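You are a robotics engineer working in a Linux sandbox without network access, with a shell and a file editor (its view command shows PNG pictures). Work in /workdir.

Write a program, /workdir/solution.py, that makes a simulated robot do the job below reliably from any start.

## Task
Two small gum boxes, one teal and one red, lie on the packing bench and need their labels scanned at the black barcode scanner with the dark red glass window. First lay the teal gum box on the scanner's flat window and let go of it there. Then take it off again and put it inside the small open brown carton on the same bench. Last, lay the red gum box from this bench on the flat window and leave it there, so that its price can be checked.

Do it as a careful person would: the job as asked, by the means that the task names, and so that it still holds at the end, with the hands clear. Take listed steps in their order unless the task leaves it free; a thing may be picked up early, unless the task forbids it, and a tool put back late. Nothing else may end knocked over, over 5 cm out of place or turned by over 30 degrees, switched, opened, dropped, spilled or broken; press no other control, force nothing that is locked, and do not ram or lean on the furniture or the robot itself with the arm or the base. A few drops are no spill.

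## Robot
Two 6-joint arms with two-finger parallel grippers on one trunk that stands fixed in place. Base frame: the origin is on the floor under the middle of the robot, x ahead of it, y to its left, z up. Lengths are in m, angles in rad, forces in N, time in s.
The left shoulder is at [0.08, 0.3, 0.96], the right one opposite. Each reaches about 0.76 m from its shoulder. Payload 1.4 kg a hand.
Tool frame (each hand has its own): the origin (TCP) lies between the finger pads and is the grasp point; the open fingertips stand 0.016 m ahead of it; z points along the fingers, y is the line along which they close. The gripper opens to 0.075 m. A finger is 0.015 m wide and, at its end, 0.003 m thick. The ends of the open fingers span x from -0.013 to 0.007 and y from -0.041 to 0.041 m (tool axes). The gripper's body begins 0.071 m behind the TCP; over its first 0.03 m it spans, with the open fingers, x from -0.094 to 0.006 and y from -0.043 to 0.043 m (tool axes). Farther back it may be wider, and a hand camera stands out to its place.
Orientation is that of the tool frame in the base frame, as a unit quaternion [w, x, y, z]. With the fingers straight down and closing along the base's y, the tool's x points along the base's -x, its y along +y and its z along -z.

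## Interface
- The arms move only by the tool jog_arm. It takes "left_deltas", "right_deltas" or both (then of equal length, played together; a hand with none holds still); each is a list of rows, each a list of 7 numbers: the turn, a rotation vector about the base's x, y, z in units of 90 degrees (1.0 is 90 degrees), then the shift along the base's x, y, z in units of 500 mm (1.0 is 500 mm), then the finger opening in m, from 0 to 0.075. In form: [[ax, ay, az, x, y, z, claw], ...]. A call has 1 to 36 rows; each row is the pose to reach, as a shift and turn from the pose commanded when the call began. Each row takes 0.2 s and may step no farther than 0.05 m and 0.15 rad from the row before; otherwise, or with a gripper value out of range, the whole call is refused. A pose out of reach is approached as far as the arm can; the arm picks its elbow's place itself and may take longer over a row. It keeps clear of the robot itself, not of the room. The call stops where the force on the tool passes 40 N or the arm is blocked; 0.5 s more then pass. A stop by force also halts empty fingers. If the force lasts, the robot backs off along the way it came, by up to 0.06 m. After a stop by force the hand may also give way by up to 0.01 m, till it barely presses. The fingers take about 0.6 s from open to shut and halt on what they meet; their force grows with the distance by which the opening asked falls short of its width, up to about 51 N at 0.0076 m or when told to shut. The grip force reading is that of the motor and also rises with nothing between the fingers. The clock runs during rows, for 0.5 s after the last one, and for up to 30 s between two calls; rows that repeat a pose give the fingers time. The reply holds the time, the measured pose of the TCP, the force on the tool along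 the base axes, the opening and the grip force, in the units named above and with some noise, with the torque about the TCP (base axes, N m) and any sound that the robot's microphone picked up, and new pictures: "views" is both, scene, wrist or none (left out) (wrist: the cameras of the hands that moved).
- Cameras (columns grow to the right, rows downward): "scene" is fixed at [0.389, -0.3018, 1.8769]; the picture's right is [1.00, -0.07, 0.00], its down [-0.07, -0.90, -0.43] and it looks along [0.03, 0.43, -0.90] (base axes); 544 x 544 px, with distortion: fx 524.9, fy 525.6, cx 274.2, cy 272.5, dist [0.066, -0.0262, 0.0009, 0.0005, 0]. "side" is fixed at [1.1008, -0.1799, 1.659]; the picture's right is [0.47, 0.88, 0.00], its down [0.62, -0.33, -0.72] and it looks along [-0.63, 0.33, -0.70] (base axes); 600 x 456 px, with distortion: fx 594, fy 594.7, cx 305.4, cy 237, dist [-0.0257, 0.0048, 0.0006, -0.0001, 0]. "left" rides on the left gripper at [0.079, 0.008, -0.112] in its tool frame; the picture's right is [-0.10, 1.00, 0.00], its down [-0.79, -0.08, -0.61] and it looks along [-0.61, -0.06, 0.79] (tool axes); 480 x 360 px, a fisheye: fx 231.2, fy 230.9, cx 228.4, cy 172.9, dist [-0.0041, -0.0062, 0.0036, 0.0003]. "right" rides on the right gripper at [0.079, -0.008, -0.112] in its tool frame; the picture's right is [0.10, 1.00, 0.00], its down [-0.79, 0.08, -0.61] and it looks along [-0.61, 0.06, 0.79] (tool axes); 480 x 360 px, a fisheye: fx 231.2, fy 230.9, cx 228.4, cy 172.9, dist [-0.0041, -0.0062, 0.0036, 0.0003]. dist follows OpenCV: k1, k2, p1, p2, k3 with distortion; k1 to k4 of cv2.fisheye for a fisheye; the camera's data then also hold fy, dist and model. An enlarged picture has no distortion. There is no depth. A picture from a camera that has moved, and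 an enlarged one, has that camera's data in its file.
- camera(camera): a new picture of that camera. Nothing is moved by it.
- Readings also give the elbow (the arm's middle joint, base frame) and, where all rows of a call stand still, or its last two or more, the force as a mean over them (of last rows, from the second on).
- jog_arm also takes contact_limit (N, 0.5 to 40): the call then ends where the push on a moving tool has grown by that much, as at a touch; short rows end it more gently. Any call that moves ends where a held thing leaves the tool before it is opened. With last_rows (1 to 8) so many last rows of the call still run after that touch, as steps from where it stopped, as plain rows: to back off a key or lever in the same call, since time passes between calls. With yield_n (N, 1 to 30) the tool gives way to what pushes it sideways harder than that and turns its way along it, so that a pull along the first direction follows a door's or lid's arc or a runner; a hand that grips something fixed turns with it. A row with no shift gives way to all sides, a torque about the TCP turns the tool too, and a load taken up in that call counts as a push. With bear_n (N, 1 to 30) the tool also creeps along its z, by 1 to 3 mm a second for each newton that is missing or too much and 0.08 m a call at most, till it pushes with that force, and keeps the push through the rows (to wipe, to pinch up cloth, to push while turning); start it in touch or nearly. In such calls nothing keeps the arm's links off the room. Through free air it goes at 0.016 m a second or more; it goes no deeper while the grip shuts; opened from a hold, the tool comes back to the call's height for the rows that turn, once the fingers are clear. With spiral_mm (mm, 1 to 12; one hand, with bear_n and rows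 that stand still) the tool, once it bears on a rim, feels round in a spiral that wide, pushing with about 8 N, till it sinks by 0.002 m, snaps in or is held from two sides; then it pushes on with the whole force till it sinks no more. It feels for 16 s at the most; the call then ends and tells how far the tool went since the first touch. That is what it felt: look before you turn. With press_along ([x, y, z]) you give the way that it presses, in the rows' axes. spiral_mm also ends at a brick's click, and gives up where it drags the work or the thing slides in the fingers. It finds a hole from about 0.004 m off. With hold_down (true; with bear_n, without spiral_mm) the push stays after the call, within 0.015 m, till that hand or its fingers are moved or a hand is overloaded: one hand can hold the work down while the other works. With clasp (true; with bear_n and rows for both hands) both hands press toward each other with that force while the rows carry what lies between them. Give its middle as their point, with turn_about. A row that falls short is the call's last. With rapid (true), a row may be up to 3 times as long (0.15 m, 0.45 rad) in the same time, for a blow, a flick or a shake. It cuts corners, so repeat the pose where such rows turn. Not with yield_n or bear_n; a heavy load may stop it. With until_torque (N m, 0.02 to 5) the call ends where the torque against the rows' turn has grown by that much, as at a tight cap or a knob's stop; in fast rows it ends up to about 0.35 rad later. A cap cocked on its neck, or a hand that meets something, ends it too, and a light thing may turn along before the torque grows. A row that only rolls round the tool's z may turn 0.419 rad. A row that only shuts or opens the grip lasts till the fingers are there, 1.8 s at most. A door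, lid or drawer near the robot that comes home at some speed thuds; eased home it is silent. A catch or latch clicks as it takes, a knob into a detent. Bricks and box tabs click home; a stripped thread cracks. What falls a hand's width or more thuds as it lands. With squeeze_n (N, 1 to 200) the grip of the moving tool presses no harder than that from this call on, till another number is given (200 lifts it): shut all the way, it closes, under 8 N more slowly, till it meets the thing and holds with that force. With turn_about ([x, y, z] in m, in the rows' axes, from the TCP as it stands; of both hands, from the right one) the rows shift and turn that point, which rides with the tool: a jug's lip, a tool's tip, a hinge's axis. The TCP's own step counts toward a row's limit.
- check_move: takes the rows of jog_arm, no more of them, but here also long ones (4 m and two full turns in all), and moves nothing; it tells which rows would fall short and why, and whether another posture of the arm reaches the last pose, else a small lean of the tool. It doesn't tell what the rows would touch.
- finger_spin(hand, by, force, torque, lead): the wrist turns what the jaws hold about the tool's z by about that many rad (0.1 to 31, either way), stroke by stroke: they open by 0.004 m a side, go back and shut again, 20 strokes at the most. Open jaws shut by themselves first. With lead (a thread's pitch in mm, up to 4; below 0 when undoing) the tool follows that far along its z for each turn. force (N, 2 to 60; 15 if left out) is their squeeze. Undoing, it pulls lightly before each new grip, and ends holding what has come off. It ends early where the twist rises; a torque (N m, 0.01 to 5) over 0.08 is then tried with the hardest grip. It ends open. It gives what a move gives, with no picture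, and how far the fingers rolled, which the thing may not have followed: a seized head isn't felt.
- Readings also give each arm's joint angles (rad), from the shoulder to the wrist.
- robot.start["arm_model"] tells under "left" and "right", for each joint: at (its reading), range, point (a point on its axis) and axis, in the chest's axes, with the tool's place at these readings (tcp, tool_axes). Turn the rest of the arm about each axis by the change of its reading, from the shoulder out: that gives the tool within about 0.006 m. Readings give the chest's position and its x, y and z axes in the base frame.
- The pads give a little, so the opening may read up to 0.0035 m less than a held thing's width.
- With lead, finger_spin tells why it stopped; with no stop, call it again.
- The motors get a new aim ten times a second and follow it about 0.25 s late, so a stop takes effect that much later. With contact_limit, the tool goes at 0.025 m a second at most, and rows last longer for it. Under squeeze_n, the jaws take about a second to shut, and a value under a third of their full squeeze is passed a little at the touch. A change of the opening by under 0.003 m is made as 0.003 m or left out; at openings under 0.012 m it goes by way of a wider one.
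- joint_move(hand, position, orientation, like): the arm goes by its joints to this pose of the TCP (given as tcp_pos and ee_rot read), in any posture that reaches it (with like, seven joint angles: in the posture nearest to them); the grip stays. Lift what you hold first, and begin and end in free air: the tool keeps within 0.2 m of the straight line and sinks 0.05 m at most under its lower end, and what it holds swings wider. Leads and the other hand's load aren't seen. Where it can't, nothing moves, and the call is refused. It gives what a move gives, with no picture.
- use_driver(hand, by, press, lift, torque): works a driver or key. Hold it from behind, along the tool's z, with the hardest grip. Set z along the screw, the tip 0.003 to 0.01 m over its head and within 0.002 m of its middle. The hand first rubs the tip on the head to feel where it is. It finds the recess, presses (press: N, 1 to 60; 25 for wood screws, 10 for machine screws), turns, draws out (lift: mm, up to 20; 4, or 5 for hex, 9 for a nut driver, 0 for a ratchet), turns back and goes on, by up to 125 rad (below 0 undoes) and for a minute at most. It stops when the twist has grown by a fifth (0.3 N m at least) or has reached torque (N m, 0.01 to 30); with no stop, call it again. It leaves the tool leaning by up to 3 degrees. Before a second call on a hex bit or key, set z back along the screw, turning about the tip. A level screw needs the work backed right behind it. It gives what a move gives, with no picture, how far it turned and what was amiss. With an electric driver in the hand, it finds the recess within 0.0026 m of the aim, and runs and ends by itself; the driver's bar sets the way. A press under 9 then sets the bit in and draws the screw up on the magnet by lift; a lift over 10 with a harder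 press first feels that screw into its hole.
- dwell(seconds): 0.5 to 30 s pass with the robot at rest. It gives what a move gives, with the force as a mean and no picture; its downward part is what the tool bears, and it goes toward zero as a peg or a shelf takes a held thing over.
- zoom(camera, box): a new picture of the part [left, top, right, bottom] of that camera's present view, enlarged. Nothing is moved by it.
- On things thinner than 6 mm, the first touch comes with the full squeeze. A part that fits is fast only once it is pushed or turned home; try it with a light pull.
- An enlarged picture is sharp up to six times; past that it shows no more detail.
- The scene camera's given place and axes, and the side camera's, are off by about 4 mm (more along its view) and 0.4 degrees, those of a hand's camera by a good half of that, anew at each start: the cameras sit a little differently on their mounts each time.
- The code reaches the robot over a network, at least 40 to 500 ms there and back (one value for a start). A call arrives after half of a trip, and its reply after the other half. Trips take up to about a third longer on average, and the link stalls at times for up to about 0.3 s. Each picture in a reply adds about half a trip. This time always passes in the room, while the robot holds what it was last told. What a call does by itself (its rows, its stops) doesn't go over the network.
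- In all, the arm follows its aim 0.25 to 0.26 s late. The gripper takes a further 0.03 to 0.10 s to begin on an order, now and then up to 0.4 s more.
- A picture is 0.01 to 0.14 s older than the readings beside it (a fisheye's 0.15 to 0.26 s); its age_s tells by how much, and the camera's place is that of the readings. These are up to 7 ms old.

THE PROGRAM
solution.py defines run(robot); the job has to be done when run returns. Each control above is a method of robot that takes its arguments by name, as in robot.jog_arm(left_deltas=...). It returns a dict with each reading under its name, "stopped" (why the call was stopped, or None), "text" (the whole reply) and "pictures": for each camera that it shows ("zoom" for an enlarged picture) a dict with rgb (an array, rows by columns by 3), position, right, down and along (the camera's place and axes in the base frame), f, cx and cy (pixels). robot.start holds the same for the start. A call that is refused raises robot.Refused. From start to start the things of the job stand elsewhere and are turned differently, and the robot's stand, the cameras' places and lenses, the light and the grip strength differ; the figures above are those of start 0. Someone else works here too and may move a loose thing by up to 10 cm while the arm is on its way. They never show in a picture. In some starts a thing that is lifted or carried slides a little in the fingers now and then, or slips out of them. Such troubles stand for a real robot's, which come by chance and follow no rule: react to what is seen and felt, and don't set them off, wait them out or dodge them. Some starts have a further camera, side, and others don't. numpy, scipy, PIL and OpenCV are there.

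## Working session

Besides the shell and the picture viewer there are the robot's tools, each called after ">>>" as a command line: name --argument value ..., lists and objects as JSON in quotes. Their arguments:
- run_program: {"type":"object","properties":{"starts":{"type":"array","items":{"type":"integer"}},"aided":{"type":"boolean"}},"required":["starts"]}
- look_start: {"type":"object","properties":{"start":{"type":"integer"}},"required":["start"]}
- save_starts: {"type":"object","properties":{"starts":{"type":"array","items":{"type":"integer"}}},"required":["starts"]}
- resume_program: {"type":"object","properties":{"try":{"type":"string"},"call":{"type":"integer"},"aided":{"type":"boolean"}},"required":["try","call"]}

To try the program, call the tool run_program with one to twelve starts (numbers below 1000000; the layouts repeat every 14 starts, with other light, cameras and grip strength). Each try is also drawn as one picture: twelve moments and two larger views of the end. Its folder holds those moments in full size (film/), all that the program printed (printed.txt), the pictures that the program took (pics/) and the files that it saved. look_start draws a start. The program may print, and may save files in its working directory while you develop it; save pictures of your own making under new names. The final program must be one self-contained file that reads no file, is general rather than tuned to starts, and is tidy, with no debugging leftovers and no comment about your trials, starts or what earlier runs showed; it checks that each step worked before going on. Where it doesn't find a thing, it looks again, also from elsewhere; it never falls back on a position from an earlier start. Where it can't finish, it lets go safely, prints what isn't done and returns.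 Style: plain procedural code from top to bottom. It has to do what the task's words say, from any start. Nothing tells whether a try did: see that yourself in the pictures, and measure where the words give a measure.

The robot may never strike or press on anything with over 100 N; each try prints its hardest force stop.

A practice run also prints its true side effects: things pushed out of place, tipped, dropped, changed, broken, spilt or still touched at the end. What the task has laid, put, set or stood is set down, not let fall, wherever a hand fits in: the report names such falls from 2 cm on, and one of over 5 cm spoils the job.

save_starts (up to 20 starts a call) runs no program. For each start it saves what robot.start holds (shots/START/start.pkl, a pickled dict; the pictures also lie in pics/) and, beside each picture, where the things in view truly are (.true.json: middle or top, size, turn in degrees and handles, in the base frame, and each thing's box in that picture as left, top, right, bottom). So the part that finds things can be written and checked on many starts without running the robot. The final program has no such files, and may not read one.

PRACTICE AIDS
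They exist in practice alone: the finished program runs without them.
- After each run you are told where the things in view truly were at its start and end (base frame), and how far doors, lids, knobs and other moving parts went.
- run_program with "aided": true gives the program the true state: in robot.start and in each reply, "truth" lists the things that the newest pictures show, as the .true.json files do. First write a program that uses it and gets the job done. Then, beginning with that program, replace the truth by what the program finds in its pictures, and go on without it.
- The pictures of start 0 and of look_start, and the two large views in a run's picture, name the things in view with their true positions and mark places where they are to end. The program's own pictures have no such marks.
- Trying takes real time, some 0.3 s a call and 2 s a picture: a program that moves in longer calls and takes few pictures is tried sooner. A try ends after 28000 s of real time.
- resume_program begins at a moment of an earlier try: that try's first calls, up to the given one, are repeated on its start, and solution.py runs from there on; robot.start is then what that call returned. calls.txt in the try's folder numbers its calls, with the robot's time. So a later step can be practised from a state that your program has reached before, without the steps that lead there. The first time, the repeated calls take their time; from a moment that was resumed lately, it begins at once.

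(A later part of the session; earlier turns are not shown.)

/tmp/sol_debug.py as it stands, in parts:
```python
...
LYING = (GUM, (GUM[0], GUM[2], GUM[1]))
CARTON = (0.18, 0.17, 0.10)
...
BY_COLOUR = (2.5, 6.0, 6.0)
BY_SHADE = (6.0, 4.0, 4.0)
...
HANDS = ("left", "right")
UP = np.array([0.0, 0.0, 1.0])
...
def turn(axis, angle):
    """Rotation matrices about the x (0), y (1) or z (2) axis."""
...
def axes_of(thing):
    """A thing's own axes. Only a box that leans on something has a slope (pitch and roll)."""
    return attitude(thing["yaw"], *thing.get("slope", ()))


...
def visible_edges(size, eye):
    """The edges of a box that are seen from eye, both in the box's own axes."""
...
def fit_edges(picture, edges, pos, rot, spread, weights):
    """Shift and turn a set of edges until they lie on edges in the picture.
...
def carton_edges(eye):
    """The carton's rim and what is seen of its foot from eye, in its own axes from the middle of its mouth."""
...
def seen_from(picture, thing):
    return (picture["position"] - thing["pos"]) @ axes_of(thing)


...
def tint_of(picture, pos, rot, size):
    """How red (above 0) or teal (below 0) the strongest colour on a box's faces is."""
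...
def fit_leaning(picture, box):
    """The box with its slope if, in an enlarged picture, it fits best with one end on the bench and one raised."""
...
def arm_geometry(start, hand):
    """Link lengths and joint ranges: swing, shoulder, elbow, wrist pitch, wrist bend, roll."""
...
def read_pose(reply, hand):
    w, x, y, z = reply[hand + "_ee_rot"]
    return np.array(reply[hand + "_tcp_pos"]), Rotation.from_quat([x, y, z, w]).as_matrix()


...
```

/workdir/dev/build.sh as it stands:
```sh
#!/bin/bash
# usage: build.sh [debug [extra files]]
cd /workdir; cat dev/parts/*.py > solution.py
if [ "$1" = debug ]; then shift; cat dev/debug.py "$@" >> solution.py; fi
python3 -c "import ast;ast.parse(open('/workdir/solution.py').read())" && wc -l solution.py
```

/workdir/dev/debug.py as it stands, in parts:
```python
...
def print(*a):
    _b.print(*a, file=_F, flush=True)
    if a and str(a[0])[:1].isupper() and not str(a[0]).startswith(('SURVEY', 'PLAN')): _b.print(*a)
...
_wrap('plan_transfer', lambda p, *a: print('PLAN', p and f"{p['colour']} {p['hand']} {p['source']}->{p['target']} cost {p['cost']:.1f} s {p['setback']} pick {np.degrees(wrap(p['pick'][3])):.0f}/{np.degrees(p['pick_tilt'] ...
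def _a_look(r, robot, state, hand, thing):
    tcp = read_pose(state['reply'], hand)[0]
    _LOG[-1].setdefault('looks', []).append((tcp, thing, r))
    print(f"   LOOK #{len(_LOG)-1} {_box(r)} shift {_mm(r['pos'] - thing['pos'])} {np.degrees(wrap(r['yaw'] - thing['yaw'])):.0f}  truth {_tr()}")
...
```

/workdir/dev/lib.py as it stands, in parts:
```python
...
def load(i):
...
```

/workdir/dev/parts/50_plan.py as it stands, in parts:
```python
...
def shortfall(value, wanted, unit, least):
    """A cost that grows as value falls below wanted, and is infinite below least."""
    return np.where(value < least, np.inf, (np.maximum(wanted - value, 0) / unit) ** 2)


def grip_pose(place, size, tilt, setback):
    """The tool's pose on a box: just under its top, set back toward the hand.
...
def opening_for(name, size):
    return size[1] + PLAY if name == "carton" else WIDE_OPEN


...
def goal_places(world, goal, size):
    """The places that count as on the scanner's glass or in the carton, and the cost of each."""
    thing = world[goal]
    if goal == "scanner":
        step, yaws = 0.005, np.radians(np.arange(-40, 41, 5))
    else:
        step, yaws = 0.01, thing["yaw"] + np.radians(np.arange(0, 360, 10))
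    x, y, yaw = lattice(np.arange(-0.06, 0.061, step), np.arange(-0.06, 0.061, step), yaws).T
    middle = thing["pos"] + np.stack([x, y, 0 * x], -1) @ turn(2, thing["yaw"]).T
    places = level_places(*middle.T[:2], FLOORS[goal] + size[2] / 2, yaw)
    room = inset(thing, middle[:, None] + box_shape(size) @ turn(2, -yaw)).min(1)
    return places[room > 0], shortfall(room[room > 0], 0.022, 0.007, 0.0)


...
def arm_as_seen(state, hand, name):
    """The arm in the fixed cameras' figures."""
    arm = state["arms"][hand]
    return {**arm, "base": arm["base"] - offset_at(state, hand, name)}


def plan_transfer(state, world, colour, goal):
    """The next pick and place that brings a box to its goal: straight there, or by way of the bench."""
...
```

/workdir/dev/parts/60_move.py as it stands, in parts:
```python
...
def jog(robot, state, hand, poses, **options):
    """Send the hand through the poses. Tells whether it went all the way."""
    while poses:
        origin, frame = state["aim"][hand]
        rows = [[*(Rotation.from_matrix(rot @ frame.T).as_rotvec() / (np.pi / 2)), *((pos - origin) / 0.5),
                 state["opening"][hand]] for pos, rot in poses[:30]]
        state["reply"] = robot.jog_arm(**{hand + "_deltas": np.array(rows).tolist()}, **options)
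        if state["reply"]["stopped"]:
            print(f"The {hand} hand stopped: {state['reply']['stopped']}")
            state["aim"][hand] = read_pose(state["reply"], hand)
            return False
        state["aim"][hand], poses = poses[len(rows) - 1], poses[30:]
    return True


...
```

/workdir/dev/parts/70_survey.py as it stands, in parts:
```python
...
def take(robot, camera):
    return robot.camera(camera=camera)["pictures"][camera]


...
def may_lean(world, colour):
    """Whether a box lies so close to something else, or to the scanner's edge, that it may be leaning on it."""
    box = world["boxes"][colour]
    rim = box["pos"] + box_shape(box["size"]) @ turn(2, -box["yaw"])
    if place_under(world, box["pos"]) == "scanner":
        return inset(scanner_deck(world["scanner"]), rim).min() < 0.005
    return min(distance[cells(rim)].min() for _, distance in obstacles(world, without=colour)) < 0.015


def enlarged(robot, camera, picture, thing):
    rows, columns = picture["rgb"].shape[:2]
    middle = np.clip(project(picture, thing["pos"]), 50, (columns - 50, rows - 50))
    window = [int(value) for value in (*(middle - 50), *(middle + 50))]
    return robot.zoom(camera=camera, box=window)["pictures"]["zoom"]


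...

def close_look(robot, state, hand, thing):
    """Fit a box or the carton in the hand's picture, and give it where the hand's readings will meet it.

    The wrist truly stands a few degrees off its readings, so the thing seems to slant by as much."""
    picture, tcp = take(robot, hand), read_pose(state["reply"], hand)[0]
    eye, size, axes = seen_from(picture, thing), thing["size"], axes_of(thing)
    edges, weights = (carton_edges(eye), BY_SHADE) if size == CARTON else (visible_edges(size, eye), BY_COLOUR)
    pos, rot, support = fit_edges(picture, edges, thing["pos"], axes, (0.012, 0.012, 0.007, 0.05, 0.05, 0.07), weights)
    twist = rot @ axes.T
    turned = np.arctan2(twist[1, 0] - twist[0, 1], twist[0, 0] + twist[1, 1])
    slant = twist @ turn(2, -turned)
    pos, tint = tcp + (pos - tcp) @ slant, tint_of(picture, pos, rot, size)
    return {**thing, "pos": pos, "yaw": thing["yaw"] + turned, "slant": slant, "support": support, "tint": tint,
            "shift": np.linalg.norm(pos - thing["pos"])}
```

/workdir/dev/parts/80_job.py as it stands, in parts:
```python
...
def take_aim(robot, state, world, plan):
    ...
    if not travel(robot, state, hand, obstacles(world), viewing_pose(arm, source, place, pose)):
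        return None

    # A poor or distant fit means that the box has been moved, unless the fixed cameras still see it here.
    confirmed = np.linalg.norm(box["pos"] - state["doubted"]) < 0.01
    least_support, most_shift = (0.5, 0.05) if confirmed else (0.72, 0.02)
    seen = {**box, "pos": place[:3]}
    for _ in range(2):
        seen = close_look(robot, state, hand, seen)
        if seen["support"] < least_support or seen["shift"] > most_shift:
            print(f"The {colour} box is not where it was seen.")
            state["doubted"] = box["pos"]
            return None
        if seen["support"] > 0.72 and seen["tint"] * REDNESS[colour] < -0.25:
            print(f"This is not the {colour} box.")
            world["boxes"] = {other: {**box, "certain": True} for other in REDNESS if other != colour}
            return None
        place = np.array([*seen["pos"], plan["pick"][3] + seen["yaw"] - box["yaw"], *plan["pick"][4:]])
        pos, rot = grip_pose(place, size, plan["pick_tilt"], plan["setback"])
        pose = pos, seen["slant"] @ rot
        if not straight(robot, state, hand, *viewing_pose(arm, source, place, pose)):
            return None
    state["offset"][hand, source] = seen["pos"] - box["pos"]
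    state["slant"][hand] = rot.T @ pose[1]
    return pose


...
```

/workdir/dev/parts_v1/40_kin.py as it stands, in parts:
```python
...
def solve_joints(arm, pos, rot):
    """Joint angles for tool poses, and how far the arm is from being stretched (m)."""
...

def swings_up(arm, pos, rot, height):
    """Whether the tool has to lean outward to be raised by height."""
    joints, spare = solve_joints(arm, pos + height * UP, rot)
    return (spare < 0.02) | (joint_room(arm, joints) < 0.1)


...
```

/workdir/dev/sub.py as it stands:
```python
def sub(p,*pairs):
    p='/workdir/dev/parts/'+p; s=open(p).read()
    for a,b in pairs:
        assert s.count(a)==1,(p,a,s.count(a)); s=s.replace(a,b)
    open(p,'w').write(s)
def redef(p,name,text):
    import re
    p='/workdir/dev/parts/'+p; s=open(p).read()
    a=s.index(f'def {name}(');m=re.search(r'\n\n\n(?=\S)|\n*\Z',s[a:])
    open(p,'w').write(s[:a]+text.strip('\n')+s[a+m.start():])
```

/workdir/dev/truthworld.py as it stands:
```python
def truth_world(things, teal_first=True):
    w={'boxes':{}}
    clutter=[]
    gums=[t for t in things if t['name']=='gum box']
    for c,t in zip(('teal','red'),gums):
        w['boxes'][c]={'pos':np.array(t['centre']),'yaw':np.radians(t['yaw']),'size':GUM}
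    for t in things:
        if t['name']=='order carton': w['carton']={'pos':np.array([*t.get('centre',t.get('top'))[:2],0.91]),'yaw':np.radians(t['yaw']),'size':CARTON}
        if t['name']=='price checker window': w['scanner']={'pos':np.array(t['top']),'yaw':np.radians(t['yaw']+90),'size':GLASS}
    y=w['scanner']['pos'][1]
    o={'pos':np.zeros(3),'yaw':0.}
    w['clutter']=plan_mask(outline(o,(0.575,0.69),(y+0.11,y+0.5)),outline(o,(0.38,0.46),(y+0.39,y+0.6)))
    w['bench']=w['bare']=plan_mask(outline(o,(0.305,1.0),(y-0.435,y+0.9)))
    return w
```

>>> run_program --starts '[4]' --aided true

```text
start 4: the program ran to its end; ended at 41 s after 14 calls; force stops 0; side effects: none; picture: runs/015_start4/film.png
truly, at the start (base frame, m): gum box middle [0.402, -0.066, 0.875], turned 46.0 degrees; price checker window top [0.772, 0.085, 0.9], turned -86.0 degrees; order carton top [0.444, -0.267, 0.863], turned -84.0 degrees; gum box middle [0.532, -0.068, 0.875], turned 77.0 degrees; biscuit pack middle [0.42, 0.55, 0.891], turned -90.0 degrees; order carton middle [0.444, -0.267, 0.91], turned -84.0 degrees; turkish delight box middle [0.63, 0.28, 0.88], turned -90.0 degrees; turkish delight box middle [0.63, 0.48, 0.88], turned -90.0 degrees
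truly, at the end (base frame, m): gum box middle [0.402, -0.066, 0.875], turned 46.0 degrees; price checker window top [0.772, 0.085, 0.9], turned -86.0 degrees; order carton top [0.444, -0.267, 0.863], turned -84.0 degrees; gum box middle [0.532, -0.068, 0.875], turned 77.0 degrees; turkish delight box middle [0.63, 0.28, 0.88], turned -90.0 degrees; turkish delight box middle [0.63, 0.48, 0.88], turned -90.0 degrees; date coder power switch middle [0.803, 0.31, 0.886], turned to 0.0 degrees (shut 0.0, open 90.0); order carton middle [0.444, -0.267, 0.91], turned -84.0 degrees; biscuit pack middle [0.42, 0.55, 0.891], turned -90.0 degrees; price checker middle [0.801, 0.087, 0.97], turned -86.0 degrees; date coder lever middle [0.95, 0.37, 1.092], turned to 42.0 degrees (shut 42.0, open -3.0); label scale print key middle [0.805, 0.585, 0.916], slid to -0.0 (shut 0.0, open 0.002); open coffee pouch middle [0.65, 0.67, 0.875], turned -90.0 degrees; label scale tare key middle [0.805, 0.645, 0.916], slid to -0.0 (shut 0.0, open 0.002)
truly, parts that move: date coder power switch turns from 0 (shut) to 90 (open) degrees: 0 at the start, 0 to 0 on the way, 0 at the end; date coder lever turns from 42 (shut) to -3 (open) degrees: 42 at the start, 42 to 42 on the way, 42 at the end; label scale print key slides from 0 (shut) to 2 (open) mm: -0 at the start, -0 to -0 on the way, -0 at the end; label scale tare key slides from 0 (shut) to 2 (open) mm: -0 at the start, -0 to -0 on the way, -0 at the end
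home 7 [ 600.  300. 1060.] err [-5.  2.  1.] [0.1 0.5 0.1] []
spare -0.0607
far 10 [ 770.  300. 1060.] err [-69.   2.   3.] [ 0.2 -0.6 -0. ] ['row 10 (row 10: the arm is stretched; short by 0.013 m and 0.0 rad)']
  back 14 [ 600.  300. 1060.] err [-68.   1.  -4.] [ 0.2  0.8 -0. ] []
joint_move 15 [ 600.  300. 1060.] err [-1.  1.  3.] [ 0.2 -0.6 -0. ] []
spare -0.0741
far 18 [ 785.  300. 1060.] err [-84.   2.   1.] [ 0.1 -0.3 -0.2] ['row 10 (row 10: the arm is stretched; short by 0.014 m and 0.0 rad)']
  back 22 [ 600.  300. 1060.] err [-82.   0.  -4.] [ 0.2  0.7 -0. ] []
joint_move 23 [ 600.  300. 1060.] err [-2.  1.  3.] [ 0.1 -0.6 -0.2] []
spare -0.0875
far 26 [ 800.  300. 1060.] err [-99.   1.   4.] [ 0.1 -0.7 -0.2] ['row 9 (row 9: the arm is stretched; short by 0.005 m and 0.0 rad)']
  back 30 [ 600.  300. 1060.] err [-99.  -0.  -3.] [ 0.1  0.7 -0.1] []
joint_move 32 [ 600.  300. 1060.] err [-1.  1.  4.] [ 0.1 -0.9 -0.2] []
spare -0.1145
far 34 [ 830.  300. 1060.] err [-128.    2.    3.] [ 0.1 -0.6 -0.1] ['row 10 (row 10: the arm is stretched; short by 0.013 m and 0.0 rad)']
  back 39 [ 600.  300. 1060.] err [-127.   -0.   -2.] [ 0.1  0.1 -0.1] []
joint_move 41 [ 600.  300. 1060.] err [-1.  0.  3.] [ 0.2 -0.5 -0.1] []
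```

```bash
cd /workdir && cat dev/sub.py && python3 - <<'E'
exec(open('dev/sub.py').read())
import os; os.chdir('/workdir')
def S(f,*pairs):
    p='dev/parts/'+f; s=open(p).read()
    for a,b in pairs:
        assert s.count(a)==1,(f,a,s.count(a))
        s=s.replace(a,b)
    open(p,'w').write(s)
S('40_kin.py',('''def swings_up(''','''def within_reach(arm, pos, rot):
    """The pose, drawn in toward the shoulder if it would stretch the arm."""
    out = pos + rot @ arm["wrist"] - arm["base"]
    return pos - max(0.003 - solve_joints(arm, pos, rot)[1], 0) * out / np.linalg.norm(out), rot


def swings_up('''))
S('60_move.py',('''    """Send the hand through the poses. Tells whether it went all the way."""
''','''    """Send the hand through the poses. Tells whether it went all the way."""
    poses = [within_reach(state["arms"][hand], *pose) for pose in poses]
'''),('''        if state["reply"]["stopped"]:
            print(f"The {hand} hand stopped: {state['reply']['stopped']}")
''','''        if state["reply"]["stopped"] or "out of reach" in state["reply"]["text"]:
            print(f"The {hand} hand stopped: {state['reply']['stopped'] or 'out of reach'}")
'''))
S('70_survey.py',('''            box = world["boxes"][colour]
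            if box["support"] and may_lean(world, colour):
                world["boxes"][colour] = fit_leaning(enlarged(robot, "scene", pictures[0], box), box)
''','''            for name, box in world["boxes"].items():
                if box["support"] and may_lean(world, name):
                    world["boxes"][name] = fit_leaning(enlarged(robot, "scene", pictures[0], box), box)
'''))
E
sed -i "s/' TEXT ' + rep\['text'\]\[:300\].replace('\\\\n', ' \/ ') if/' TEXT ' + str(rep['stopped']) + str([v for k, v in rep.items() if 'reach' in k or 'sound' in k]) if/" dev/debug.py; grep -c "str(rep\['stopped'\])" dev/debug.py
dev/build.sh debug dev/resume.py; cat dev/summ.py
```

```text
def sub(p,*pairs):
    p='/workdir/dev/parts/'+p; s=open(p).read()
    for a,b in pairs:
        assert s.count(a)==1,(p,a,s.count(a)); s=s.replace(a,b)
    open(p,'w').write(s)
def redef(p,name,text):
    import re
    p='/workdir/dev/parts/'+p; s=open(p).read()
    a=s.index(f'def {name}(');m=re.search(r'\n\n\n(?=\S)|\n*\Z',s[a:])
    open(p,'w').write(s[:a]+text.strip('\n')+s[a+m.start():])
1
1186 solution.py
import sys,glob,re
for d in sorted(glob.glob(f'/workdir/runs/{sys.argv[1]}*'),key=lambda d:int(d.split('start')[-1])):
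    T=open(d+'/dbg.txt').read().split('\n')
    plans=[re.sub(r'PLAN (\w)\w+ (\w)\w+ (\w)\w+->(\w)\w+ cost ([\d.]+).*',r'\1\2:\3\4(\5)',l) for l in T if l.startswith('PLAN')]
    sup=[float(re.search(r' s([\d.]+) ',l).group(1)) for l in T if 'LOOK' in l]
    F=max(max(abs(float(x)) for x in re.search(r'F \[([^\]]*)\]',l).group(1).split()) for l in T if ' F [' in l)
    print(d.split('/')[-1],' '.join(plans),'| sup',' '.join(f'{s*100:.0f}' for s in sorted(sup)[:5]),'| Fmax',F)
```

>>> resume_program --try "012_start28" --call 40 --aided true

```text
start 28: the program ran to its end; ended at 483 s after 185 calls; force stops 0; side effects: none; picture: runs/016_start28/film.png
truly, at the start (base frame, m): gum box middle [0.334, 0.095, 0.875], turned -61.0 degrees; price checker window top [0.772, 0.285, 0.9], turned -86.0 degrees; order carton top [0.534, -0.039, 0.863], turned -16.0 degrees; gum box middle [0.514, 0.197, 0.875], turned 127.0 degrees; turkish delight box middle [0.63, 0.48, 0.88], turned -90.0 degrees; order carton middle [0.534, -0.039, 0.91], turned -16.0 degrees; turkish delight box middle [0.63, 0.68, 0.88], turned -90.0 degrees
truly, at the end (base frame, m): gum box middle [0.516, -0.045, 0.884], turned -107.0 degrees; price checker window top [0.772, 0.285, 0.9], turned -86.0 degrees; order carton top [0.534, -0.039, 0.863], turned -16.0 degrees; gum box middle [0.796, 0.323, 0.915], turned -176.0 degrees; biscuit pack middle [0.42, 0.75, 0.891], turned -90.0 degrees; turkish delight box middle [0.63, 0.48, 0.88], turned -90.0 degrees
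truly, parts that move: date coder power switch turns from 0 (shut) to 90 (open) degrees: 0 at the start, 0 to 0 on the way, 0 at the end; date coder lever turns from 42 (shut) to -3 (open) degrees: 42 at the start, 42 to 42 on the way, 42 at the end; tape feeder tape roll turns from 0 (shut) to 360 (open) degrees: 0 at the start, 0 to 0 on the way, 0 at the end; tape feeder lever turns from 0 (shut) to 70 (open) degrees: -0 at the start, -0 to -0 on the way, -0 at the end
The teal box lies on the scanner.
The teal box is not where it was seen.
The fingers don't get round the teal box.
The teal box lies in the carton.
The left hand stopped: stopped in row 7 (left hand): the held thing left the tool; the commanded pose is now the measured one
The red box lies on the scanner.
```

```bash
cd /workdir && grep -vE "^      t=" runs/016_start28/dbg.txt | cut -c1-210 | sed 's/ord \[[^]]*\] [-0-9\/]*//g'; grep -n -B7 "don't get round" runs/016_start28/dbg.txt | cut -c1-130
```

```text
SURVEY #1 True 
   scanner: [771 289 900] 4 h0.15 s0.78 t0.00 
   carton: [533 -38 960] 164 h0.1 s0.87 t0.00 
   teal: [484 134 880] 116 h0.04 s0.82 t-0.15 
   red: [660 238 899] 10 h0.03 s0.91 t1.14 SLOPE [-39.  -3.] 
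   truth gum [483 130 880] 116/90 |  | gum [660 236 899] -169/39
PLAN teal left bench->scanner cost 2.7 s 0.012 pick -64/52 prsl [-0. -0.  0.  0.] put [768 323 920] 10/64
   LOOK #2 [482 131 880] 116 h0.04 s0.96 t-0.56 slant [-2.3  0.3 -0. ] shift [-1 -3  0] -0  truth gum [483 130 880] 116/90 |  | gum [660 236 899] -169/39 | 
   LOOK #3 [483 133 880] 116 h0.04 s0.96 t-0.60 slant [-2.5  0.5  0. ] shift [1 2 0] 0  truth gum [483 130 880] 116/90 |  | gum [660 236 899] -169/39 | 
   PICK True
   LOWER True
   LOOK #4 [771 320 923] 10 h0.04 s0.97 t-0.57 slant [-0.6  0.3 -0. ] shift [ 2 -3  3] 0  truth gum [772 319 920] -169/90 |  | gum [660 236 899] -169/39 | 
   PUT True
SURVEY #6 True 
   scanner: [771 289 900] 4 h0.15 s0.78 t0.00 
   carton: [533 -38 960] 164 h0.1 s0.87 t0.00 
   teal: [775 323 915] 12 h0.03 s0.89 t-0.57 
   red: [660 238 899] 10 h0.03 s0.91 t1.09 SLOPE [-39.  -3.] 
   truth gum [772 319 920] -169/90 |  | gum [660 236 899] -169/39
The teal box lies on the scanner.
PLAN teal left scanner->bench cost 10.8 s 0.024 pick 12/61 prsl [0. 0. 0. 0.] put [400 140 875] 45/48
   LOOK #7 [811 327 916] 10 h0.03 s0.79 t-0.58 slant [-1.3 -2.5 -0. ] shift [36  5  1] -2  truth gum [772 319 920] -169/90 |  | gum [660 236 899] -169/39 | 
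The teal box is not where it was seen.
   PICK False
SURVEY #9 True 
   scanner: [771 289 900] 4 h0.15 s0.78 t0.00 
   carton: [533 -38 960] 164 h0.1 s0.87 t0.00 
   teal: [775 323 915] 12 h0.03 s0.89 t-0.58 
   red: [660 238 899] 10 h0.03 s0.91 t1.09 SLOPE [-39.  -3.] 
   truth gum [772 319 920] -169/90 |  | gum [660 236 899] -169/39
PLAN teal left scanner->bench cost 10.8 s 0.024 pick 12/61 prsl [0. 0. 0. 0.] put [400 140 875] 45/48
   LOOK #10 [786 330 922] 16 h0.03 s0.63 t-0.58 slant [-1.7 -2.1  0. ] shift [11  7  7] 3  truth gum [772 319 920] -169/90 |  | gum [660 236 899] -169/39 | 
   LOOK #11 [808 329 916] 10 h0.03 s0.79 t-0.60 slant [-1.  -2.9  0. ] shift [23 -1 -6] -5  truth gum [772 319 920] -169/90 |  | gum [660 236 899] -169/39 | 
The fingers don't get round the teal box.
   PICK False
SURVEY #13 True 
   scanner: [771 289 900] 4 h0.15 s0.78 t0.00 
   carton: [533 -38 960] 164 h0.1 s0.87 t0.00 
   teal: [775 323 915] 12 h0.03 s0.89 t-0.58 
   red: [660 238 899] 10 h0.03 s0.91 t1.13 SLOPE [-39.  -3.] 
   truth gum [772 319 920] -169/90 |  | gum [660 236 899] -169/39
PLAN teal left scanner->bench cost 17.9 s 0.024 pick 12/70 prsl [ 0.  0.  0. -8.] put [400 140 875] 45/52
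   LOOK #14 [806 329 926] 12 h0.03 s0.80 t-0.51 slant [-1.3 -0.8 -0. ] shift [-3  0 10] 0  truth gum [772 319 920] -169/90 |  | gum [660 236 899] -169/39 | 
   LOOK #15 [807 330 927] 12 h0.03 s0.72 t-0.52 slant [-1.2 -0.2  0. ] shift [2 1 1] 0  truth gum [772 319 920] -169/90 |  | gum [660 236 899] -169/39 | 
   PICK True
   LOWER True
   LOOK #16 [395 132 867] 46 h0.03 s0.79 t-0.57 slant [ 1.7 -2.3 -0. ] shift [-5 -7 -8] 1  truth gum [378 114 880] -136/90 |  | gum [660 236 899] -169/39 | 
   PUT True
SURVEY #18 True 
   scanner: [771 289 900] 4 h0.15 s0.78 t0.00 
   carton: [533 -38 960] 164 h0.1 s0.87 t0.00 
   teal: [378 117 880] 44 h0.04 s0.93 t-0.45 
   red: [660 238 899] 10 h0.03 s0.91 t1.13 SLOPE [-39.  -4.] 
   truth gum [378 114 880] -136/90 |  | gum [660 236 899] -169/39
PLAN teal right bench->carton cost 0.3 s 0.012 pick 44/24 prsl [0. 0. 0. 0.] put [520 -45 883] 74/24
   LOOK #19 [376 121 884] 45 h0.04 s0.90 t-0.54 slant [ 2.2 -0.7 -0. ] shift [-2  4  4] 1  truth gum [378 114 880] -136/90 |  | gum [660 236 899] -169/39 | 
   LOOK #20 [376 122 886] 46 h0.04 s0.91 t-0.55 slant [ 1.9 -0.9  0. ] shift [-1  1  2] 0  truth gum [378 114 880] -136/90 |  | gum [660 236 899] -169/39 | 
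   PICK True
   LOOK #21 [533 -37 965] 165 h0.1 s0.83 t-0.41 slant [ 2.  -3.2  0. ] shift [ 2 -2  1] 1  truth gum [ 516  -42 1018] -106/99 |  | gum [660 236 899] -169/39 | 
   LOWER True
   LOOK #22 [525 -29 892] 74 h0.04 s0.66 t-0.61 slant [-2.1  0.5 -0. ] shift [ 5 14  4] 0  truth gum [516 -45 884] -107/90 |  | gum [660 236 899] -169/39 | 
   PUT True
SURVEY #24 True 
   scanner: [771 289 900] 4 h0.15 s0.78 t0.00 
   carton: [533 -38 960] 164 h0.1 s0.87 t0.00 
   teal: [517 -42 883] 74 h0.04 s0.93 t-0.04 
   red: [660 238 899] 10 h0.03 s0.91 t1.12 SLOPE [-39.  -4.] 
   truth gum [516 -45 884] -107/90 |  | gum [660 236 899] -169/39
The teal box lies in the carton.
PLAN red left bench->bench cost 9.6 s 0.024 pick 10/8 prsl [-39.  -4.   0.   0.] put [540 260 875] 0/8
   LOOK #25 [658 239 898] 12 h0.03 s0.88 t0.58 slant [-2.3 -0.6  0. ] SLOPE [-39.  -4.] shift [-2  2 -1] 1  truth gum [516 -45 884] -107/90 |  | gum [660 236 899] -169/39 | ord [534 -39 9
   LOOK #26 [659 242 899] 12 h0.03 s0.91 t0.64 slant [-2.2 -0.2  0. ] SLOPE [-39.  -4.] shift [1 2 1] 1  truth gum [516 -45 884] -107/90 |  | gum [660 236 899] -169/39 | ord [534 -39 910]
   PICK True
   LOWER True
   LOOK #27 [538 263 872] -0 h0.03 s0.96 t1.15 slant [-1.  -0.6  0. ] shift [ 0  0 -2] -0  truth gum [516 -45 884] -107/90 |  | gum [540 261 875] 179/0 | 
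   PUT True
SURVEY #28 True 
   scanner: [771 289 900] 4 h0.15 s0.78 t0.00 
   carton: [533 -38 960] 164 h0.1 s0.87 t0.00 
   teal: [517 -43 883] 73 h0.04 s0.93 t-0.04 
   red: [540 264 875] -2 h0.03 s0.88 t0.95 
   truth gum [516 -45 884] -107/90 |  | gum [540 261 875] 179/0
PLAN red left bench->scanner cost 5.7 s 0.024 pick -2/48 prsl [0. 0. 0. 0.] put [758 323 915] 5/64
   LOOK #29 [540 262 873] -1 h0.03 s0.96 t1.15 slant [-1.6 -0.5  0. ] shift [ 2 -5 -2] 0  truth gum [516 -45 884] -107/90 |  | gum [540 261 875] 179/0 | 
   LOOK #30 [540 261 873] -2 h0.03 s0.96 t1.16 slant [-1.7 -0.7 -0. ] shift [0 0 0] -0  truth gum [516 -45 884] -107/90 |  | gum [540 261 875] 179/0 | 
The left hand stopped: stopped in row 7 (left hand): the held thing left the tool; the commanded pose is now the measured one
   PICK False
SURVEY #31 True 
   scanner: [771 289 900] 4 h0.15 s0.78 t0.00 
   carton: [533 -38 960] 164 h0.1 s0.87 t0.00 
   teal: [517 -43 883] 73 h0.04 s0.93 t-0.04 
   red: [530 268 875] 0 h0.03 s0.87 t0.94 
   truth gum [516 -45 884] -107/90 |  | gum [530 264 875] -178/0
PLAN red left bench->scanner cost 5.7 s 0.024 pick 0/48 prsl [0. 0. 0. 0.] put [758 323 915] 5/64
   LOOK #32 [530 266 872] 2 h0.03 s0.96 t1.16 slant [-1.8 -0.4  0. ] shift [ 0  0 -1] 2  truth gum [516 -45 884] -107/90 |  | gum [530 264 875] -178/0 | 
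   LOOK #33 [531 266 873] 2 h0.03 s0.96 t1.17 slant [-1.5 -0.4 -0. ] shift [1 0 1] 0  truth gum [516 -45 884] -107/90 |  | gum [530 264 875] -178/0 | 
   PICK True
   LOWER True
   LOOK #34 [796 328 916] 4 h0.03 s0.95 t1.18 slant [-1.3 -1.9 -0. ] shift [  5  -2 -11] -1  truth gum [516 -45 884] -107/90 |  | gum [796 323 915] -176/0 | 
   PUT True
SURVEY #35 True 
   scanner: [771 289 900] 4 h0.15 s0.78 t0.00 
   carton: [533 -38 960] 164 h0.1 s0.87 t0.00 
   teal: [517 -42 883] 73 h0.04 s0.93 t-0.04 
   red: [796 324 915] 5 h0.03 s0.88 t1.14 
   truth gum [516 -45 884] -107/90 |  | gum [796 323 915] -176/0
The red box lies on the scanner.
64-   LOOK #11 [808 329 916] 10 h0.03 s0.79 t-0.60 slant [-1.  -2.9  0. ] shift [23 -1 -6] -5  truth gum [772 319 920] -169/90 | o
65-      t=200 l n=3 aim [760 320 982] err [-3 -4  8] z 989.4 rot [-1. -1.  1.] F [-12.  -1.  -2.] w 74.9 f 0
66-      t=202 l n=4 aim [778 325 980] err [-2 -3  9] z 989.1 rot [-1. -1.  1.] F [ 3. -0.  1.] w 74.9 f 0
67-      t=204 l n=6 aim [776 325 920] err [-2 -2 12] z 932.5 rot [-0. -1.  1.] F [ 1. -1.  1.] w 74.9 f 0
68-      t=205 l n=3 aim [778 326 911] err [-4 -2 13] z 924.1 rot [-0. -1.  1.] F [-2. -0.  2.] w 74.9 f 0
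69-      t=206 l n=3 aim [779 327 908] err [-5 -3  7] z 915.8 rot [-0. -0.  1.] F [-8. -1.  1.] w 74.9 f 0
70-      t=208 l n=4 aim [778 327 910] err [-4 -3  6] z 915.8 rot [-0. -0.  1.] F [-8. -0.  0.] w 74.9 f 0
71:The fingers don't get round the teal box.
```

View /workdir/runs/016_start28/film.png

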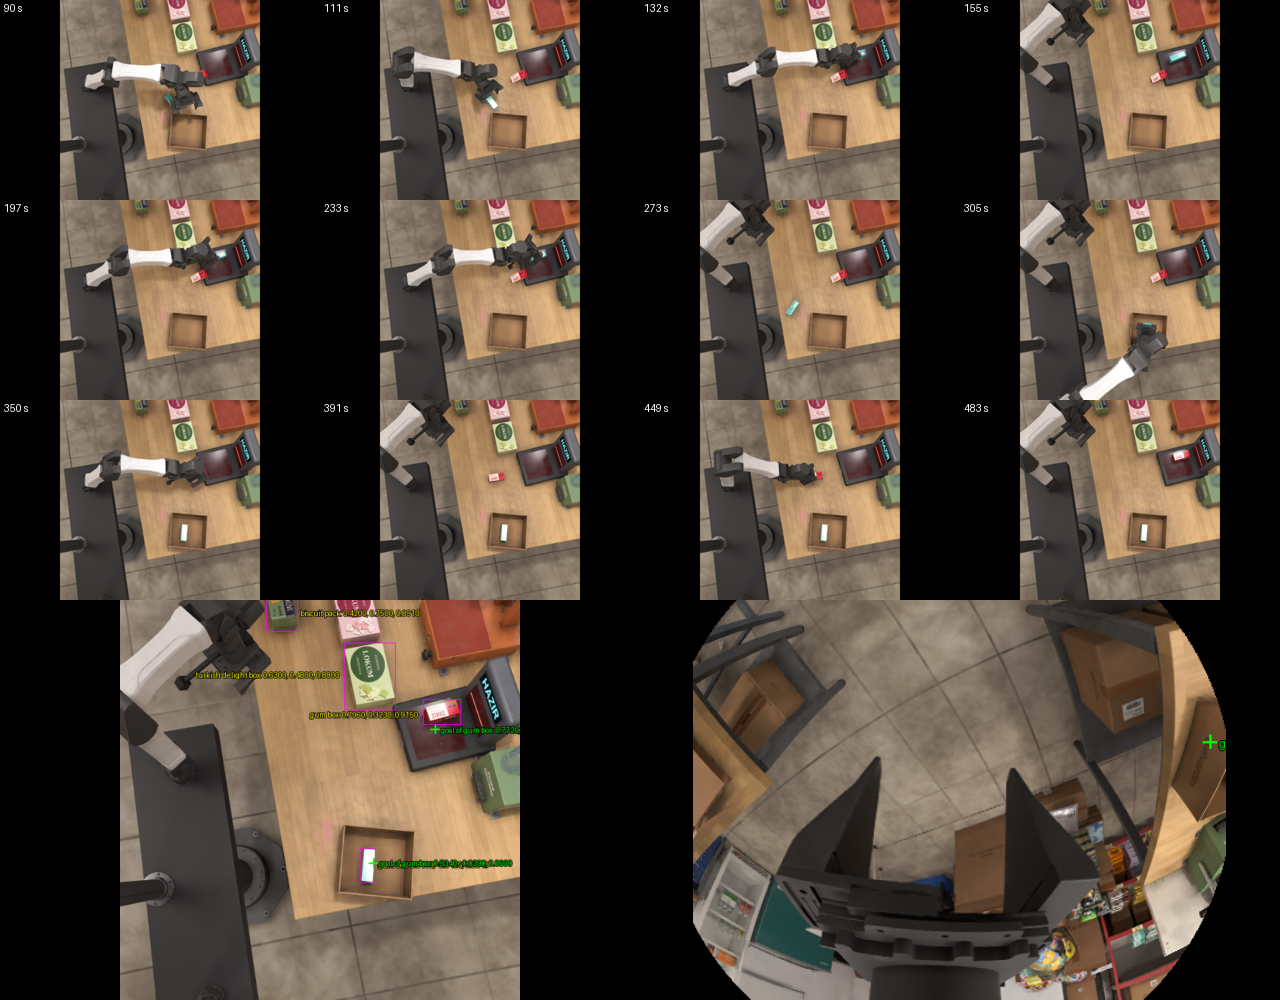

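```bash
cd /workdir && python3 - <<'E'
import glob,re,numpy as np
rows=[]
for f in sorted(glob.glob('runs/01[01]*/dbg.txt')+glob.glob('runs/009*/dbg.txt'),key=lambda f:int(f.split('start')[1].split('/')[0])):
    T=open(f).read()
    sc=np.array(re.search(r'scanner: \[([^\]]*)\]',T).group(1).split(),float)
    puts=re.findall(r'PLAN (\w+) \w+ \w+->scanner.*put \[([^\]]*)\] (-?\d+)/(\d+)',T)
    last=T.split('SURVEY')[-1]
    red=re.search(r'red: \[([^\]]*)\]',last)
    tr=[np.array(x.split(),float) for x in re.findall(r'gum \[([^\]]*)\]',last)]
    tr=[t for t in tr if t[2]>905]
    ty=min((85,185,235,285),key=lambda y:abs(y-sc[1]))
    p=np.array(puts[-1][1].split(),float)
    print(f.split('/')[1], 'glass y',ty,'plan',(p-sc)[:2],puts[-1][2:],'true', (tr[0][:2]-(772,ty)) if tr else None)
E
```

```text
009_start0 glass y 285 plan [-6. 30.] ('0', '61') true [-7. 25.]
009_start1 glass y 285 plan [-7. 29.] ('0', '58') true [-12.  28.]
009_start2 glass y 185 plan [-7. 29.] ('0', '61') true [-2. 29.]
010_start4 glass y 85 plan [-7. 20.] ('-10', '64') true [-4. 17.]
009_start4 glass y 85 plan [-7. 20.] ('-10', '64') true [-3. 15.]
009_start5 glass y 185 plan [-7. 30.] ('0', '58') true [-7. 22.]
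009_start6 glass y 285 plan [-7. 30.] ('5', '58') true [-3. 26.]
010_start7 glass y 185 plan [-7. 30.] ('0', '61') true [-3. 26.]
010_start8 glass y 285 plan [-7. 30.] ('0', '58') true [-11.  27.]
010_start9 glass y 185 plan [-7. 29.] ('0', '61') true [-4. 23.]
010_start10 glass y 185 plan [-7. 29.] ('0', '58') true None
011_start10 glass y 185 plan [-7. 29.] ('-5', '61') true [-4. 26.]
010_start11 glass y 185 plan [-7. 30.] ('0', '61') true [-9. 27.]
010_start12 glass y 235 plan [-7. 29.] ('0', '58') true [-10.  25.]
010_start13 glass y 185 plan [-8. 30.] ('0', '61') true [-4. 22.]
011_start14 glass y 285 plan [-7. 30.] ('0', '58') true [-3. 20.]
011_start15 glass y 285 plan [-7. 30.] ('0', '58') true [-7. 31.]
011_start16 glass y 185 plan [-7. 29.] ('0', '61') true [-1. 27.]
011_start17 glass y 285 plan [-13.  35.] ('5', '61') true [ 48. -74.]
011_start18 glass y 85 plan [-6. 20.] ('-10', '64') true [-10.  17.]
011_start19 glass y 185 plan [-13.  34.] ('0', '61') true [-3. 24.]
011_start20 glass y 285 plan [-12.  35.] ('5', '58') true [-9. 32.]
011_start21 glass y 185 plan [-8. 30.] ('0', '61') true [-2. 29.]
011_start22 glass y 285 plan [-7. 30.] ('0', '61') true [ 2. 35.]
011_start23 glass y 185 plan [-7. 30.] ('0', '61') true [-2. 29.]
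011_start24 glass y 185 plan [-7. 30.] ('0', '61') true [-9. 27.]
```

```bash
cd /workdir && cat dev/lib.py; cat dev/t16.py | head -50
```

```text
import glob,pickle,json,time,os,sys
for f in sorted(glob.glob('/workdir/dev/parts/*.py')): exec(compile(open(f).read(),f,'exec'))
exec(open('/workdir/dev/truthworld.py').read())
np.set_printoptions(precision=3,suppress=True,linewidth=200)
def load(i):
    d=pickle.load(open(f'/workdir/shots/{i}/start.pkl','rb'))
    seen={}
    for c in d['pictures']:
        for t in json.load(open(f'/workdir/shots/{i}/pics/000_{c}.true.json'))['things']:
            seen[(t['name'],tuple(t.get('centre',t.get('top',[0]))))]=t
    T=list(seen.values())
    g=sorted([t for t in T if t['name']=='gum box'],key=lambda t:t['centre'][0])
    return d,truth_world(g+[t for t in T if t['name']!='gum box'])
def montage(ims,n,path='/workdir/pics/a.png'):
    H=max(i.shape[0] for i in ims);W=max(i.shape[1] for i in ims)
    m=np.zeros((H*((len(ims)+n-1)//n),W*n,3),np.uint8)
    for k,i in enumerate(ims): m[k//n*H:k//n*H+i.shape[0],k%n*W:k%n*W+i.shape[1]]=i
    cv2.imwrite(path,m[...,::-1])
def label(im,s):
    im=np.ascontiguousarray(im);cv2.putText(im,str(s),(3,14),0,0.5,(0,0,0),3);cv2.putText(im,str(s),(3,14),0,0.5,(255,255,0),1);return im
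exec(open('/workdir/dev/lib.py').read())
# planner + travel on random box poses: where='deck' or 'bench'
rng=np.random.default_rng(int(sys.argv[1]));where=sys.argv[2];N=int(sys.argv[3])
res=[]
for lay in range(14):
    d,w0=load(lay);state={'arms':{h:arm_geometry(d,h) for h in HANDS},'offset':{}}
    n=0
    while n<N:
        w={**w0,'boxes':dict(w0['boxes'])};w['carton']={**w['carton'],'pos':w['carton']['pos']*(1,1,0)+.96*UP}
        b=dict(w['boxes']['teal']);sc=w['scanner']
        if where=='deck':
            b['pos']=sc['pos']+np.array([0,.028,.015])+rng.uniform(.05,.1)*heading(rng.uniform(0,6.28));b['yaw']=rng.uniform(-.25,.25)
            if inset(scanner_deck(sc),b['pos'])<0.01 or b['pos'][0]>.825: continue
            goal='carton'
        else:
            b['size']=LYING[int(rng.random()<0.3)];goal=('carton','scanner')[int(rng.random()<.5)]
            b['pos']=np.array([rng.uniform(.32,.68),sc['pos'][1]+rng.uniform(-.3,.1),.86+b['size'][2]/2]);b['yaw']=rng.uniform(0,6.28)
        w['boxes']['teal']=b;layers=obstacles(w,'teal')
        i,j=cells(b['pos']+box_shape(b['size'])@turn(2,-b['yaw']))
        room=[dd[i,j].min() for _,dd in layers]
        if where!='deck' and (min(room)<0.001 or inset(w['carton'],b['pos'])>0): continue
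        n+=1;t0=time.time()
        p=plan_transfer(state,w,'teal',goal);msg=''
        if p is None: msg='NOPLAN'
        else:
            arm=state['arms'][p['hand']];size=p['size']
            g=grip_pose(p['pick'],size,p['pick_tilt'],p['setback']);q=grip_pose(p['put'],size,p['put_tilt'],p['setback'])
            ld=held_shape(size,p['pick_tilt'],p['setback'])
            legs={'in':(obstacles(w),mirrored(arm,PARKED),viewing_pose(arm,p['source'],p['pick'],g),WIDE_OPEN,None),
                  'carry':(layers,above(arm,g,rise_for(p['source'])),above(arm,q,rise_for(p['target'])),GUM[1],ld),
                  'out':(layers,above(arm,q,max(rise_for(p['target']),1.01-q[0][2])),mirrored(arm,PARKED),WIDE_OPEN,None)}
            for k,(L,s,e,o,l) in legs.items():
                path=plan_travel(L,arm,s,e,o,l)
                if path is None: msg+=' NOWAY-'+k
                elif clearance(L,arm,path,o,l).min()<0.012: msg+=f' tight-{k} {clearance(L,arm,path,o,l).min():.3f}'
        res.append(msg)
        if msg or p['cost']>20: print(lay,b['pos'],b['pos'][1]-sc['pos'][1],round(np.degrees(b['yaw'])),goal,msg,p and (p['hand'],p['target'],round(p['cost'],1)),f'{time.time()-t0:.1f}s',flush=True)
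print(len(res),sum(bool(r) for r in res))
```

```bash
cd /workdir && python3 - <<'E'
exec(open('dev/sub.py').read())
sub('50_plan.py',('''    return places[room > 0], shortfall(room[room > 0], 0.022, 0.007, 0.0)
''','''    return places[room > 0], (shortfall(room, 0.022, 0.007, 0.0) + (np.hypot(x, y) / 0.025) ** 2)[room > 0]
'''))
redef('70_survey.py','close_look','''
def either_way_up(box):
    """A level box on its broad face and on its narrow one; from afar the two look much alike."""
    sizes = (box["size"],) if "slope" in box else LYING
    return [{**box, "size": size, "pos": box["pos"] + (size[2] - box["size"][2]) / 2 * UP} for size in sizes]


def close_look(robot, state, hand, *guesses):
    """Fit a box or the carton in the hand's picture, and give it where the hand's readings will meet it.

    The wrist truly stands a few degrees off its readings, so the thing seems to slant by as much."""
    picture, tcp, fits = take(robot, hand), read_pose(state["reply"], hand)[0], []
    for thing in guesses:
        eye, size, axes = seen_from(picture, thing), thing["size"], axes_of(thing)
        edges, weights = (carton_edges(eye), BY_SHADE) if size == CARTON else (visible_edges(size, eye), BY_COLOUR)
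        spread = (0.012, 0.012, 0.007, 0.05, 0.05, 0.07)
        pos, rot, support = fit_edges(picture, edges, thing["pos"], axes, spread, weights)
        twist = rot @ axes.T
        turned = np.arctan2(twist[1, 0] - twist[0, 1], twist[0, 0] + twist[1, 1])
        slant = twist @ turn(2, -turned)
        pos, tint = tcp + (pos - tcp) @ slant, tint_of(picture, pos, rot, size)
        fits.append({**thing, "pos": pos, "yaw": thing["yaw"] + turned, "slant": slant, "support": support,
                     "tint": tint, "shift": np.linalg.norm(pos - thing["pos"])})
    return max(fits, key=lambda fit: fit["support"])
''')
sub('80_job.py',('''        seen = close_look(robot, state, hand, seen)
''','''        seen = close_look(robot, state, hand, *either_way_up(seen))
'''),('''        place = np.array([*seen["pos"], plan''','''        size = plan["size"] = seen["size"]
        state["opening"][hand] = opening_for(source, size)
        place = np.array([*seen["pos"], plan'''),
('''state["offset"][hand, source] = seen["pos"] - box["pos"]''','''state["offset"][hand, source] = np.clip(seen["pos"] - box["pos"], -0.02, 0.02)'''))
s=open('dev/debug.py').read()
s=s.replace("def _a_look(r, robot, state, hand, thing):","def _a_look(r, robot, state, hand, thing, *more):")
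open('dev/debug.py','w').write(s)
E
cat > dev/t21.py <<'E'
exec(open('/workdir/dev/lib.py').read())
for lay in (0,1,2,4,12):
    d,w=load(lay);state={'arms':{h:arm_geometry(d,h) for h in HANDS},'offset':{}}
    w['carton']={**w['carton'],'pos':w['carton']['pos']*(1,1,0)+.96*UP}
    for off in (0,0.012):
        state['offset']={('left','scanner'):np.array([off,0,0])}
        p=plan_transfer(state,w,'teal','scanner')
        q=grip_pose(p['put'],p['size'],p['put_tilt'],p['setback'])
        print(lay,off,p['target'],round(p['cost'],1),(p['put'][:2]-w['scanner']['pos'][:2])*1000,np.degrees([p['put'][3],p['put_tilt'],p['pick_tilt']]).round(),p['setback'],'spare',solve_joints(arm_as_seen(state,'left','scanner'),*q)[1].round(4))
E
python3 dev/t21.py
```

```text
0 0 scanner 2.3 [-5.337  4.639] [ 0. 58. 48.] 0.024 spare 0.018
0 0.012 scanner 3.3 [-5.337  4.639] [ 0. 61. 48.] 0.024 spare 0.0168
1 0 scanner 2.5 [-5.337  4.639] [ 0. 58. 48.] 0.024 spare 0.0181
1 0.012 scanner 3.5 [-5.337  4.639] [ 0. 61. 48.] 0.024 spare 0.0169
2 0 scanner 4.1 [-5.337  4.639] [-5. 61. 48.] 0.024 spare 0.0196
2 0.012 scanner 5.4 [-5.685  9.627] [-5. 64. 48.] 0.024 spare 0.0191
4 0 scanner 9.2 [-6.034 14.615] [-10.  64.  48.] 0.024 spare 0.0107
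4 0.012 scanner 12.0 [-6.034 14.615] [-15.  67.  52.] 0.024 spare 0.0098
12 0 bench 5.9 [-372. -155.] [345.  32.  32.] 0.012 spare 0.1915
12 0.012 bench 7.0 [-372. -155.] [345.  32.  32.] 0.012 spare 0.1831
```

```bash
cd /workdir && dev/build.sh debug dev/resume.py && cat > dev/show.sh <<'E'
#!/bin/bash
# compact view of a debug log
grep -vE "^      t=|^   scanner:|^   carton:|^SURVEY|LOWER True|PICK True|PUT True" /workdir/runs/$1*/dbg.txt | sed 's/ *|\? *ord \[[^]]*\] [-0-9\/]*//g; s/slant \[[^]]*\] //; s/; the commanded.*//; s/gum //g' | cut -c1-170
E
chmod +x dev/show.sh
```

```text
1197 solution.py
```

>>> resume_program --try "012_start29" --call 42 --aided true

```text
start 29: the program ran to its end; ended at 391 s after 153 calls; force stops 0; side effects: none; picture: runs/017_start29/film.png
truly, at the start (base frame, m): gum box middle [0.38, 0.135, 0.875], turned -88.0 degrees; price checker window top [0.772, 0.285, 0.9], turned -86.0 degrees; order carton top [0.465, -0.072, 0.863], turned 90.0 degrees; gum box middle [0.569, 0.11, 0.875], turned 12.0 degrees; order carton middle [0.465, -0.072, 0.91], turned 90.0 degrees; turkish delight box middle [0.63, 0.48, 0.88], turned -90.0 degrees; turkish delight box middle [0.63, 0.68, 0.88], turned -90.0 degrees
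truly, at the end (base frame, m): gum box middle [0.465, -0.058, 0.879], turned 3.0 degrees; price checker window top [0.772, 0.285, 0.9], turned -86.0 degrees; order carton top [0.466, -0.072, 0.863], turned 90.0 degrees; gum box middle [0.764, 0.292, 0.915], turned 2.0 degrees; biscuit pack middle [0.42, 0.75, 0.891], turned -90.0 degrees; turkish delight box middle [0.63, 0.48, 0.88], turned -90.0 degrees
truly, parts that move: date coder power switch turns from 0 (shut) to 90 (open) degrees: 0 at the start, 0 to 0 on the way, 0 at the end; date coder lever turns from 42 (shut) to -3 (open) degrees: 42 at the start, 42 to 42 on the way, 42 at the end; tape feeder tape roll turns from 0 (shut) to 360 (open) degrees: 0 at the start, 0 to 0 on the way, 0 at the end; tape feeder lever turns from 0 (shut) to 70 (open) degrees: -0 at the start, -0 to -0 on the way, -0 at the end
The teal box lies on the scanner.
The teal box lies in the carton.
The red box lies on the scanner.
```

>>> resume_program --try "012_start34" --call 49 --aided true

```text
start 34: the program ran to its end; ended at 374 s after 151 calls; force stops 0; side effects: none; picture: runs/018_start34/film.png
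truly, at the start (base frame, m): gum box middle [0.35, 0.166, 0.875], turned -74.0 degrees; price checker window top [0.772, 0.285, 0.9], turned -86.0 degrees; order carton top [0.519, -0.037, 0.863], turned -129.0 degrees; gum box middle [0.486, 0.288, 0.875], turned 70.0 degrees; order carton middle [0.519, -0.037, 0.91], turned -129.0 degrees; turkish delight box middle [0.63, 0.48, 0.88], turned -90.0 degrees; turkish delight box middle [0.63, 0.68, 0.88], turned -90.0 degrees
truly, at the end (base frame, m): gum box middle [0.512, -0.046, 0.879], turned -127.0 degrees; price checker window top [0.772, 0.285, 0.9], turned -86.0 degrees; order carton top [0.519, -0.037, 0.863], turned -129.0 degrees; gum box middle [0.768, 0.286, 0.915], turned 1.0 degrees; biscuit pack middle [0.42, 0.75, 0.891], turned -90.0 degrees; turkish delight box middle [0.63, 0.48, 0.88], turned -90.0 degrees
truly, parts that move: date coder power switch turns from 0 (shut) to 90 (open) degrees: 0 at the start, 0 to 0 on the way, 0 at the end; tape feeder tape roll turns from 0 (shut) to 360 (open) degrees: 0 at the start, 0 to 0 on the way, 0 at the end; tape feeder lever turns from 0 (shut) to 70 (open) degrees: -0 at the start, -0 to -0 on the way, -0 at the end; date coder lever turns from 42 (shut) to -3 (open) degrees: 42 at the start, 42 to 42 on the way, 42 at the end
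The teal box lies on the scanner.
The teal box lies in the carton.
The red box lies on the scanner.
```

>>> resume_program --try "012_start35" --call 37 --aided true

```text
start 35: the program ran to its end; ended at 471 s after 199 calls; force stops 0; side effects: none; picture: runs/019_start35/film.png
truly, at the start (base frame, m): gum box middle [0.432, 0.138, 0.875], turned -3.0 degrees; price checker window top [0.772, 0.185, 0.9], turned -86.0 degrees; order carton top [0.551, -0.139, 0.863], turned -102.0 degrees; gum box middle [0.586, 0.141, 0.875], turned -35.0 degrees; order carton middle [0.551, -0.139, 0.91], turned -102.0 degrees; turkish delight box middle [0.63, 0.38, 0.88], turned -90.0 degrees; biscuit pack middle [0.42, 0.65, 0.891], turned -90.0 degrees; turkish delight box middle [0.63, 0.58, 0.88], turned -90.0 degrees; date coder power switch middle [0.803, 0.41, 0.886], turned to 0.0 degrees (shut 0.0, open 90.0)
truly, at the end (base frame, m): gum box middle [0.543, -0.134, 0.879], turned 0.0 degrees; price checker window top [0.772, 0.185, 0.9], turned -86.0 degrees; order carton top [0.551, -0.139, 0.863], turned -102.0 degrees; gum box middle [0.772, 0.19, 0.915], turned -8.0 degrees; biscuit pack middle [0.42, 0.65, 0.891], turned -90.0 degrees; turkish delight box middle [0.63, 0.38, 0.88], turned -90.0 degrees; turkish delight box middle [0.63, 0.58, 0.88], turned -90.0 degrees
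truly, parts that move: date coder power switch turns from 0 (shut) to 90 (open) degrees: 0 at the start, 0 to 0 on the way, 0 at the end; date coder lever turns from 42 (shut) to -3 (open) degrees: 42 at the start, 42 to 42 on the way, 42 at the end; tape feeder tape roll turns from 0 (shut) to 360 (open) degrees: 0 at the start, 0 to 0 on the way, 0 at the end; tape feeder lever turns from 0 (shut) to 70 (open) degrees: -0 at the start, -0 to -0 on the way, -0 at the end
The teal box lies on the scanner.
The teal box is not where it was seen.
The teal box lies in the carton.
The red box lies on the scanner.
```

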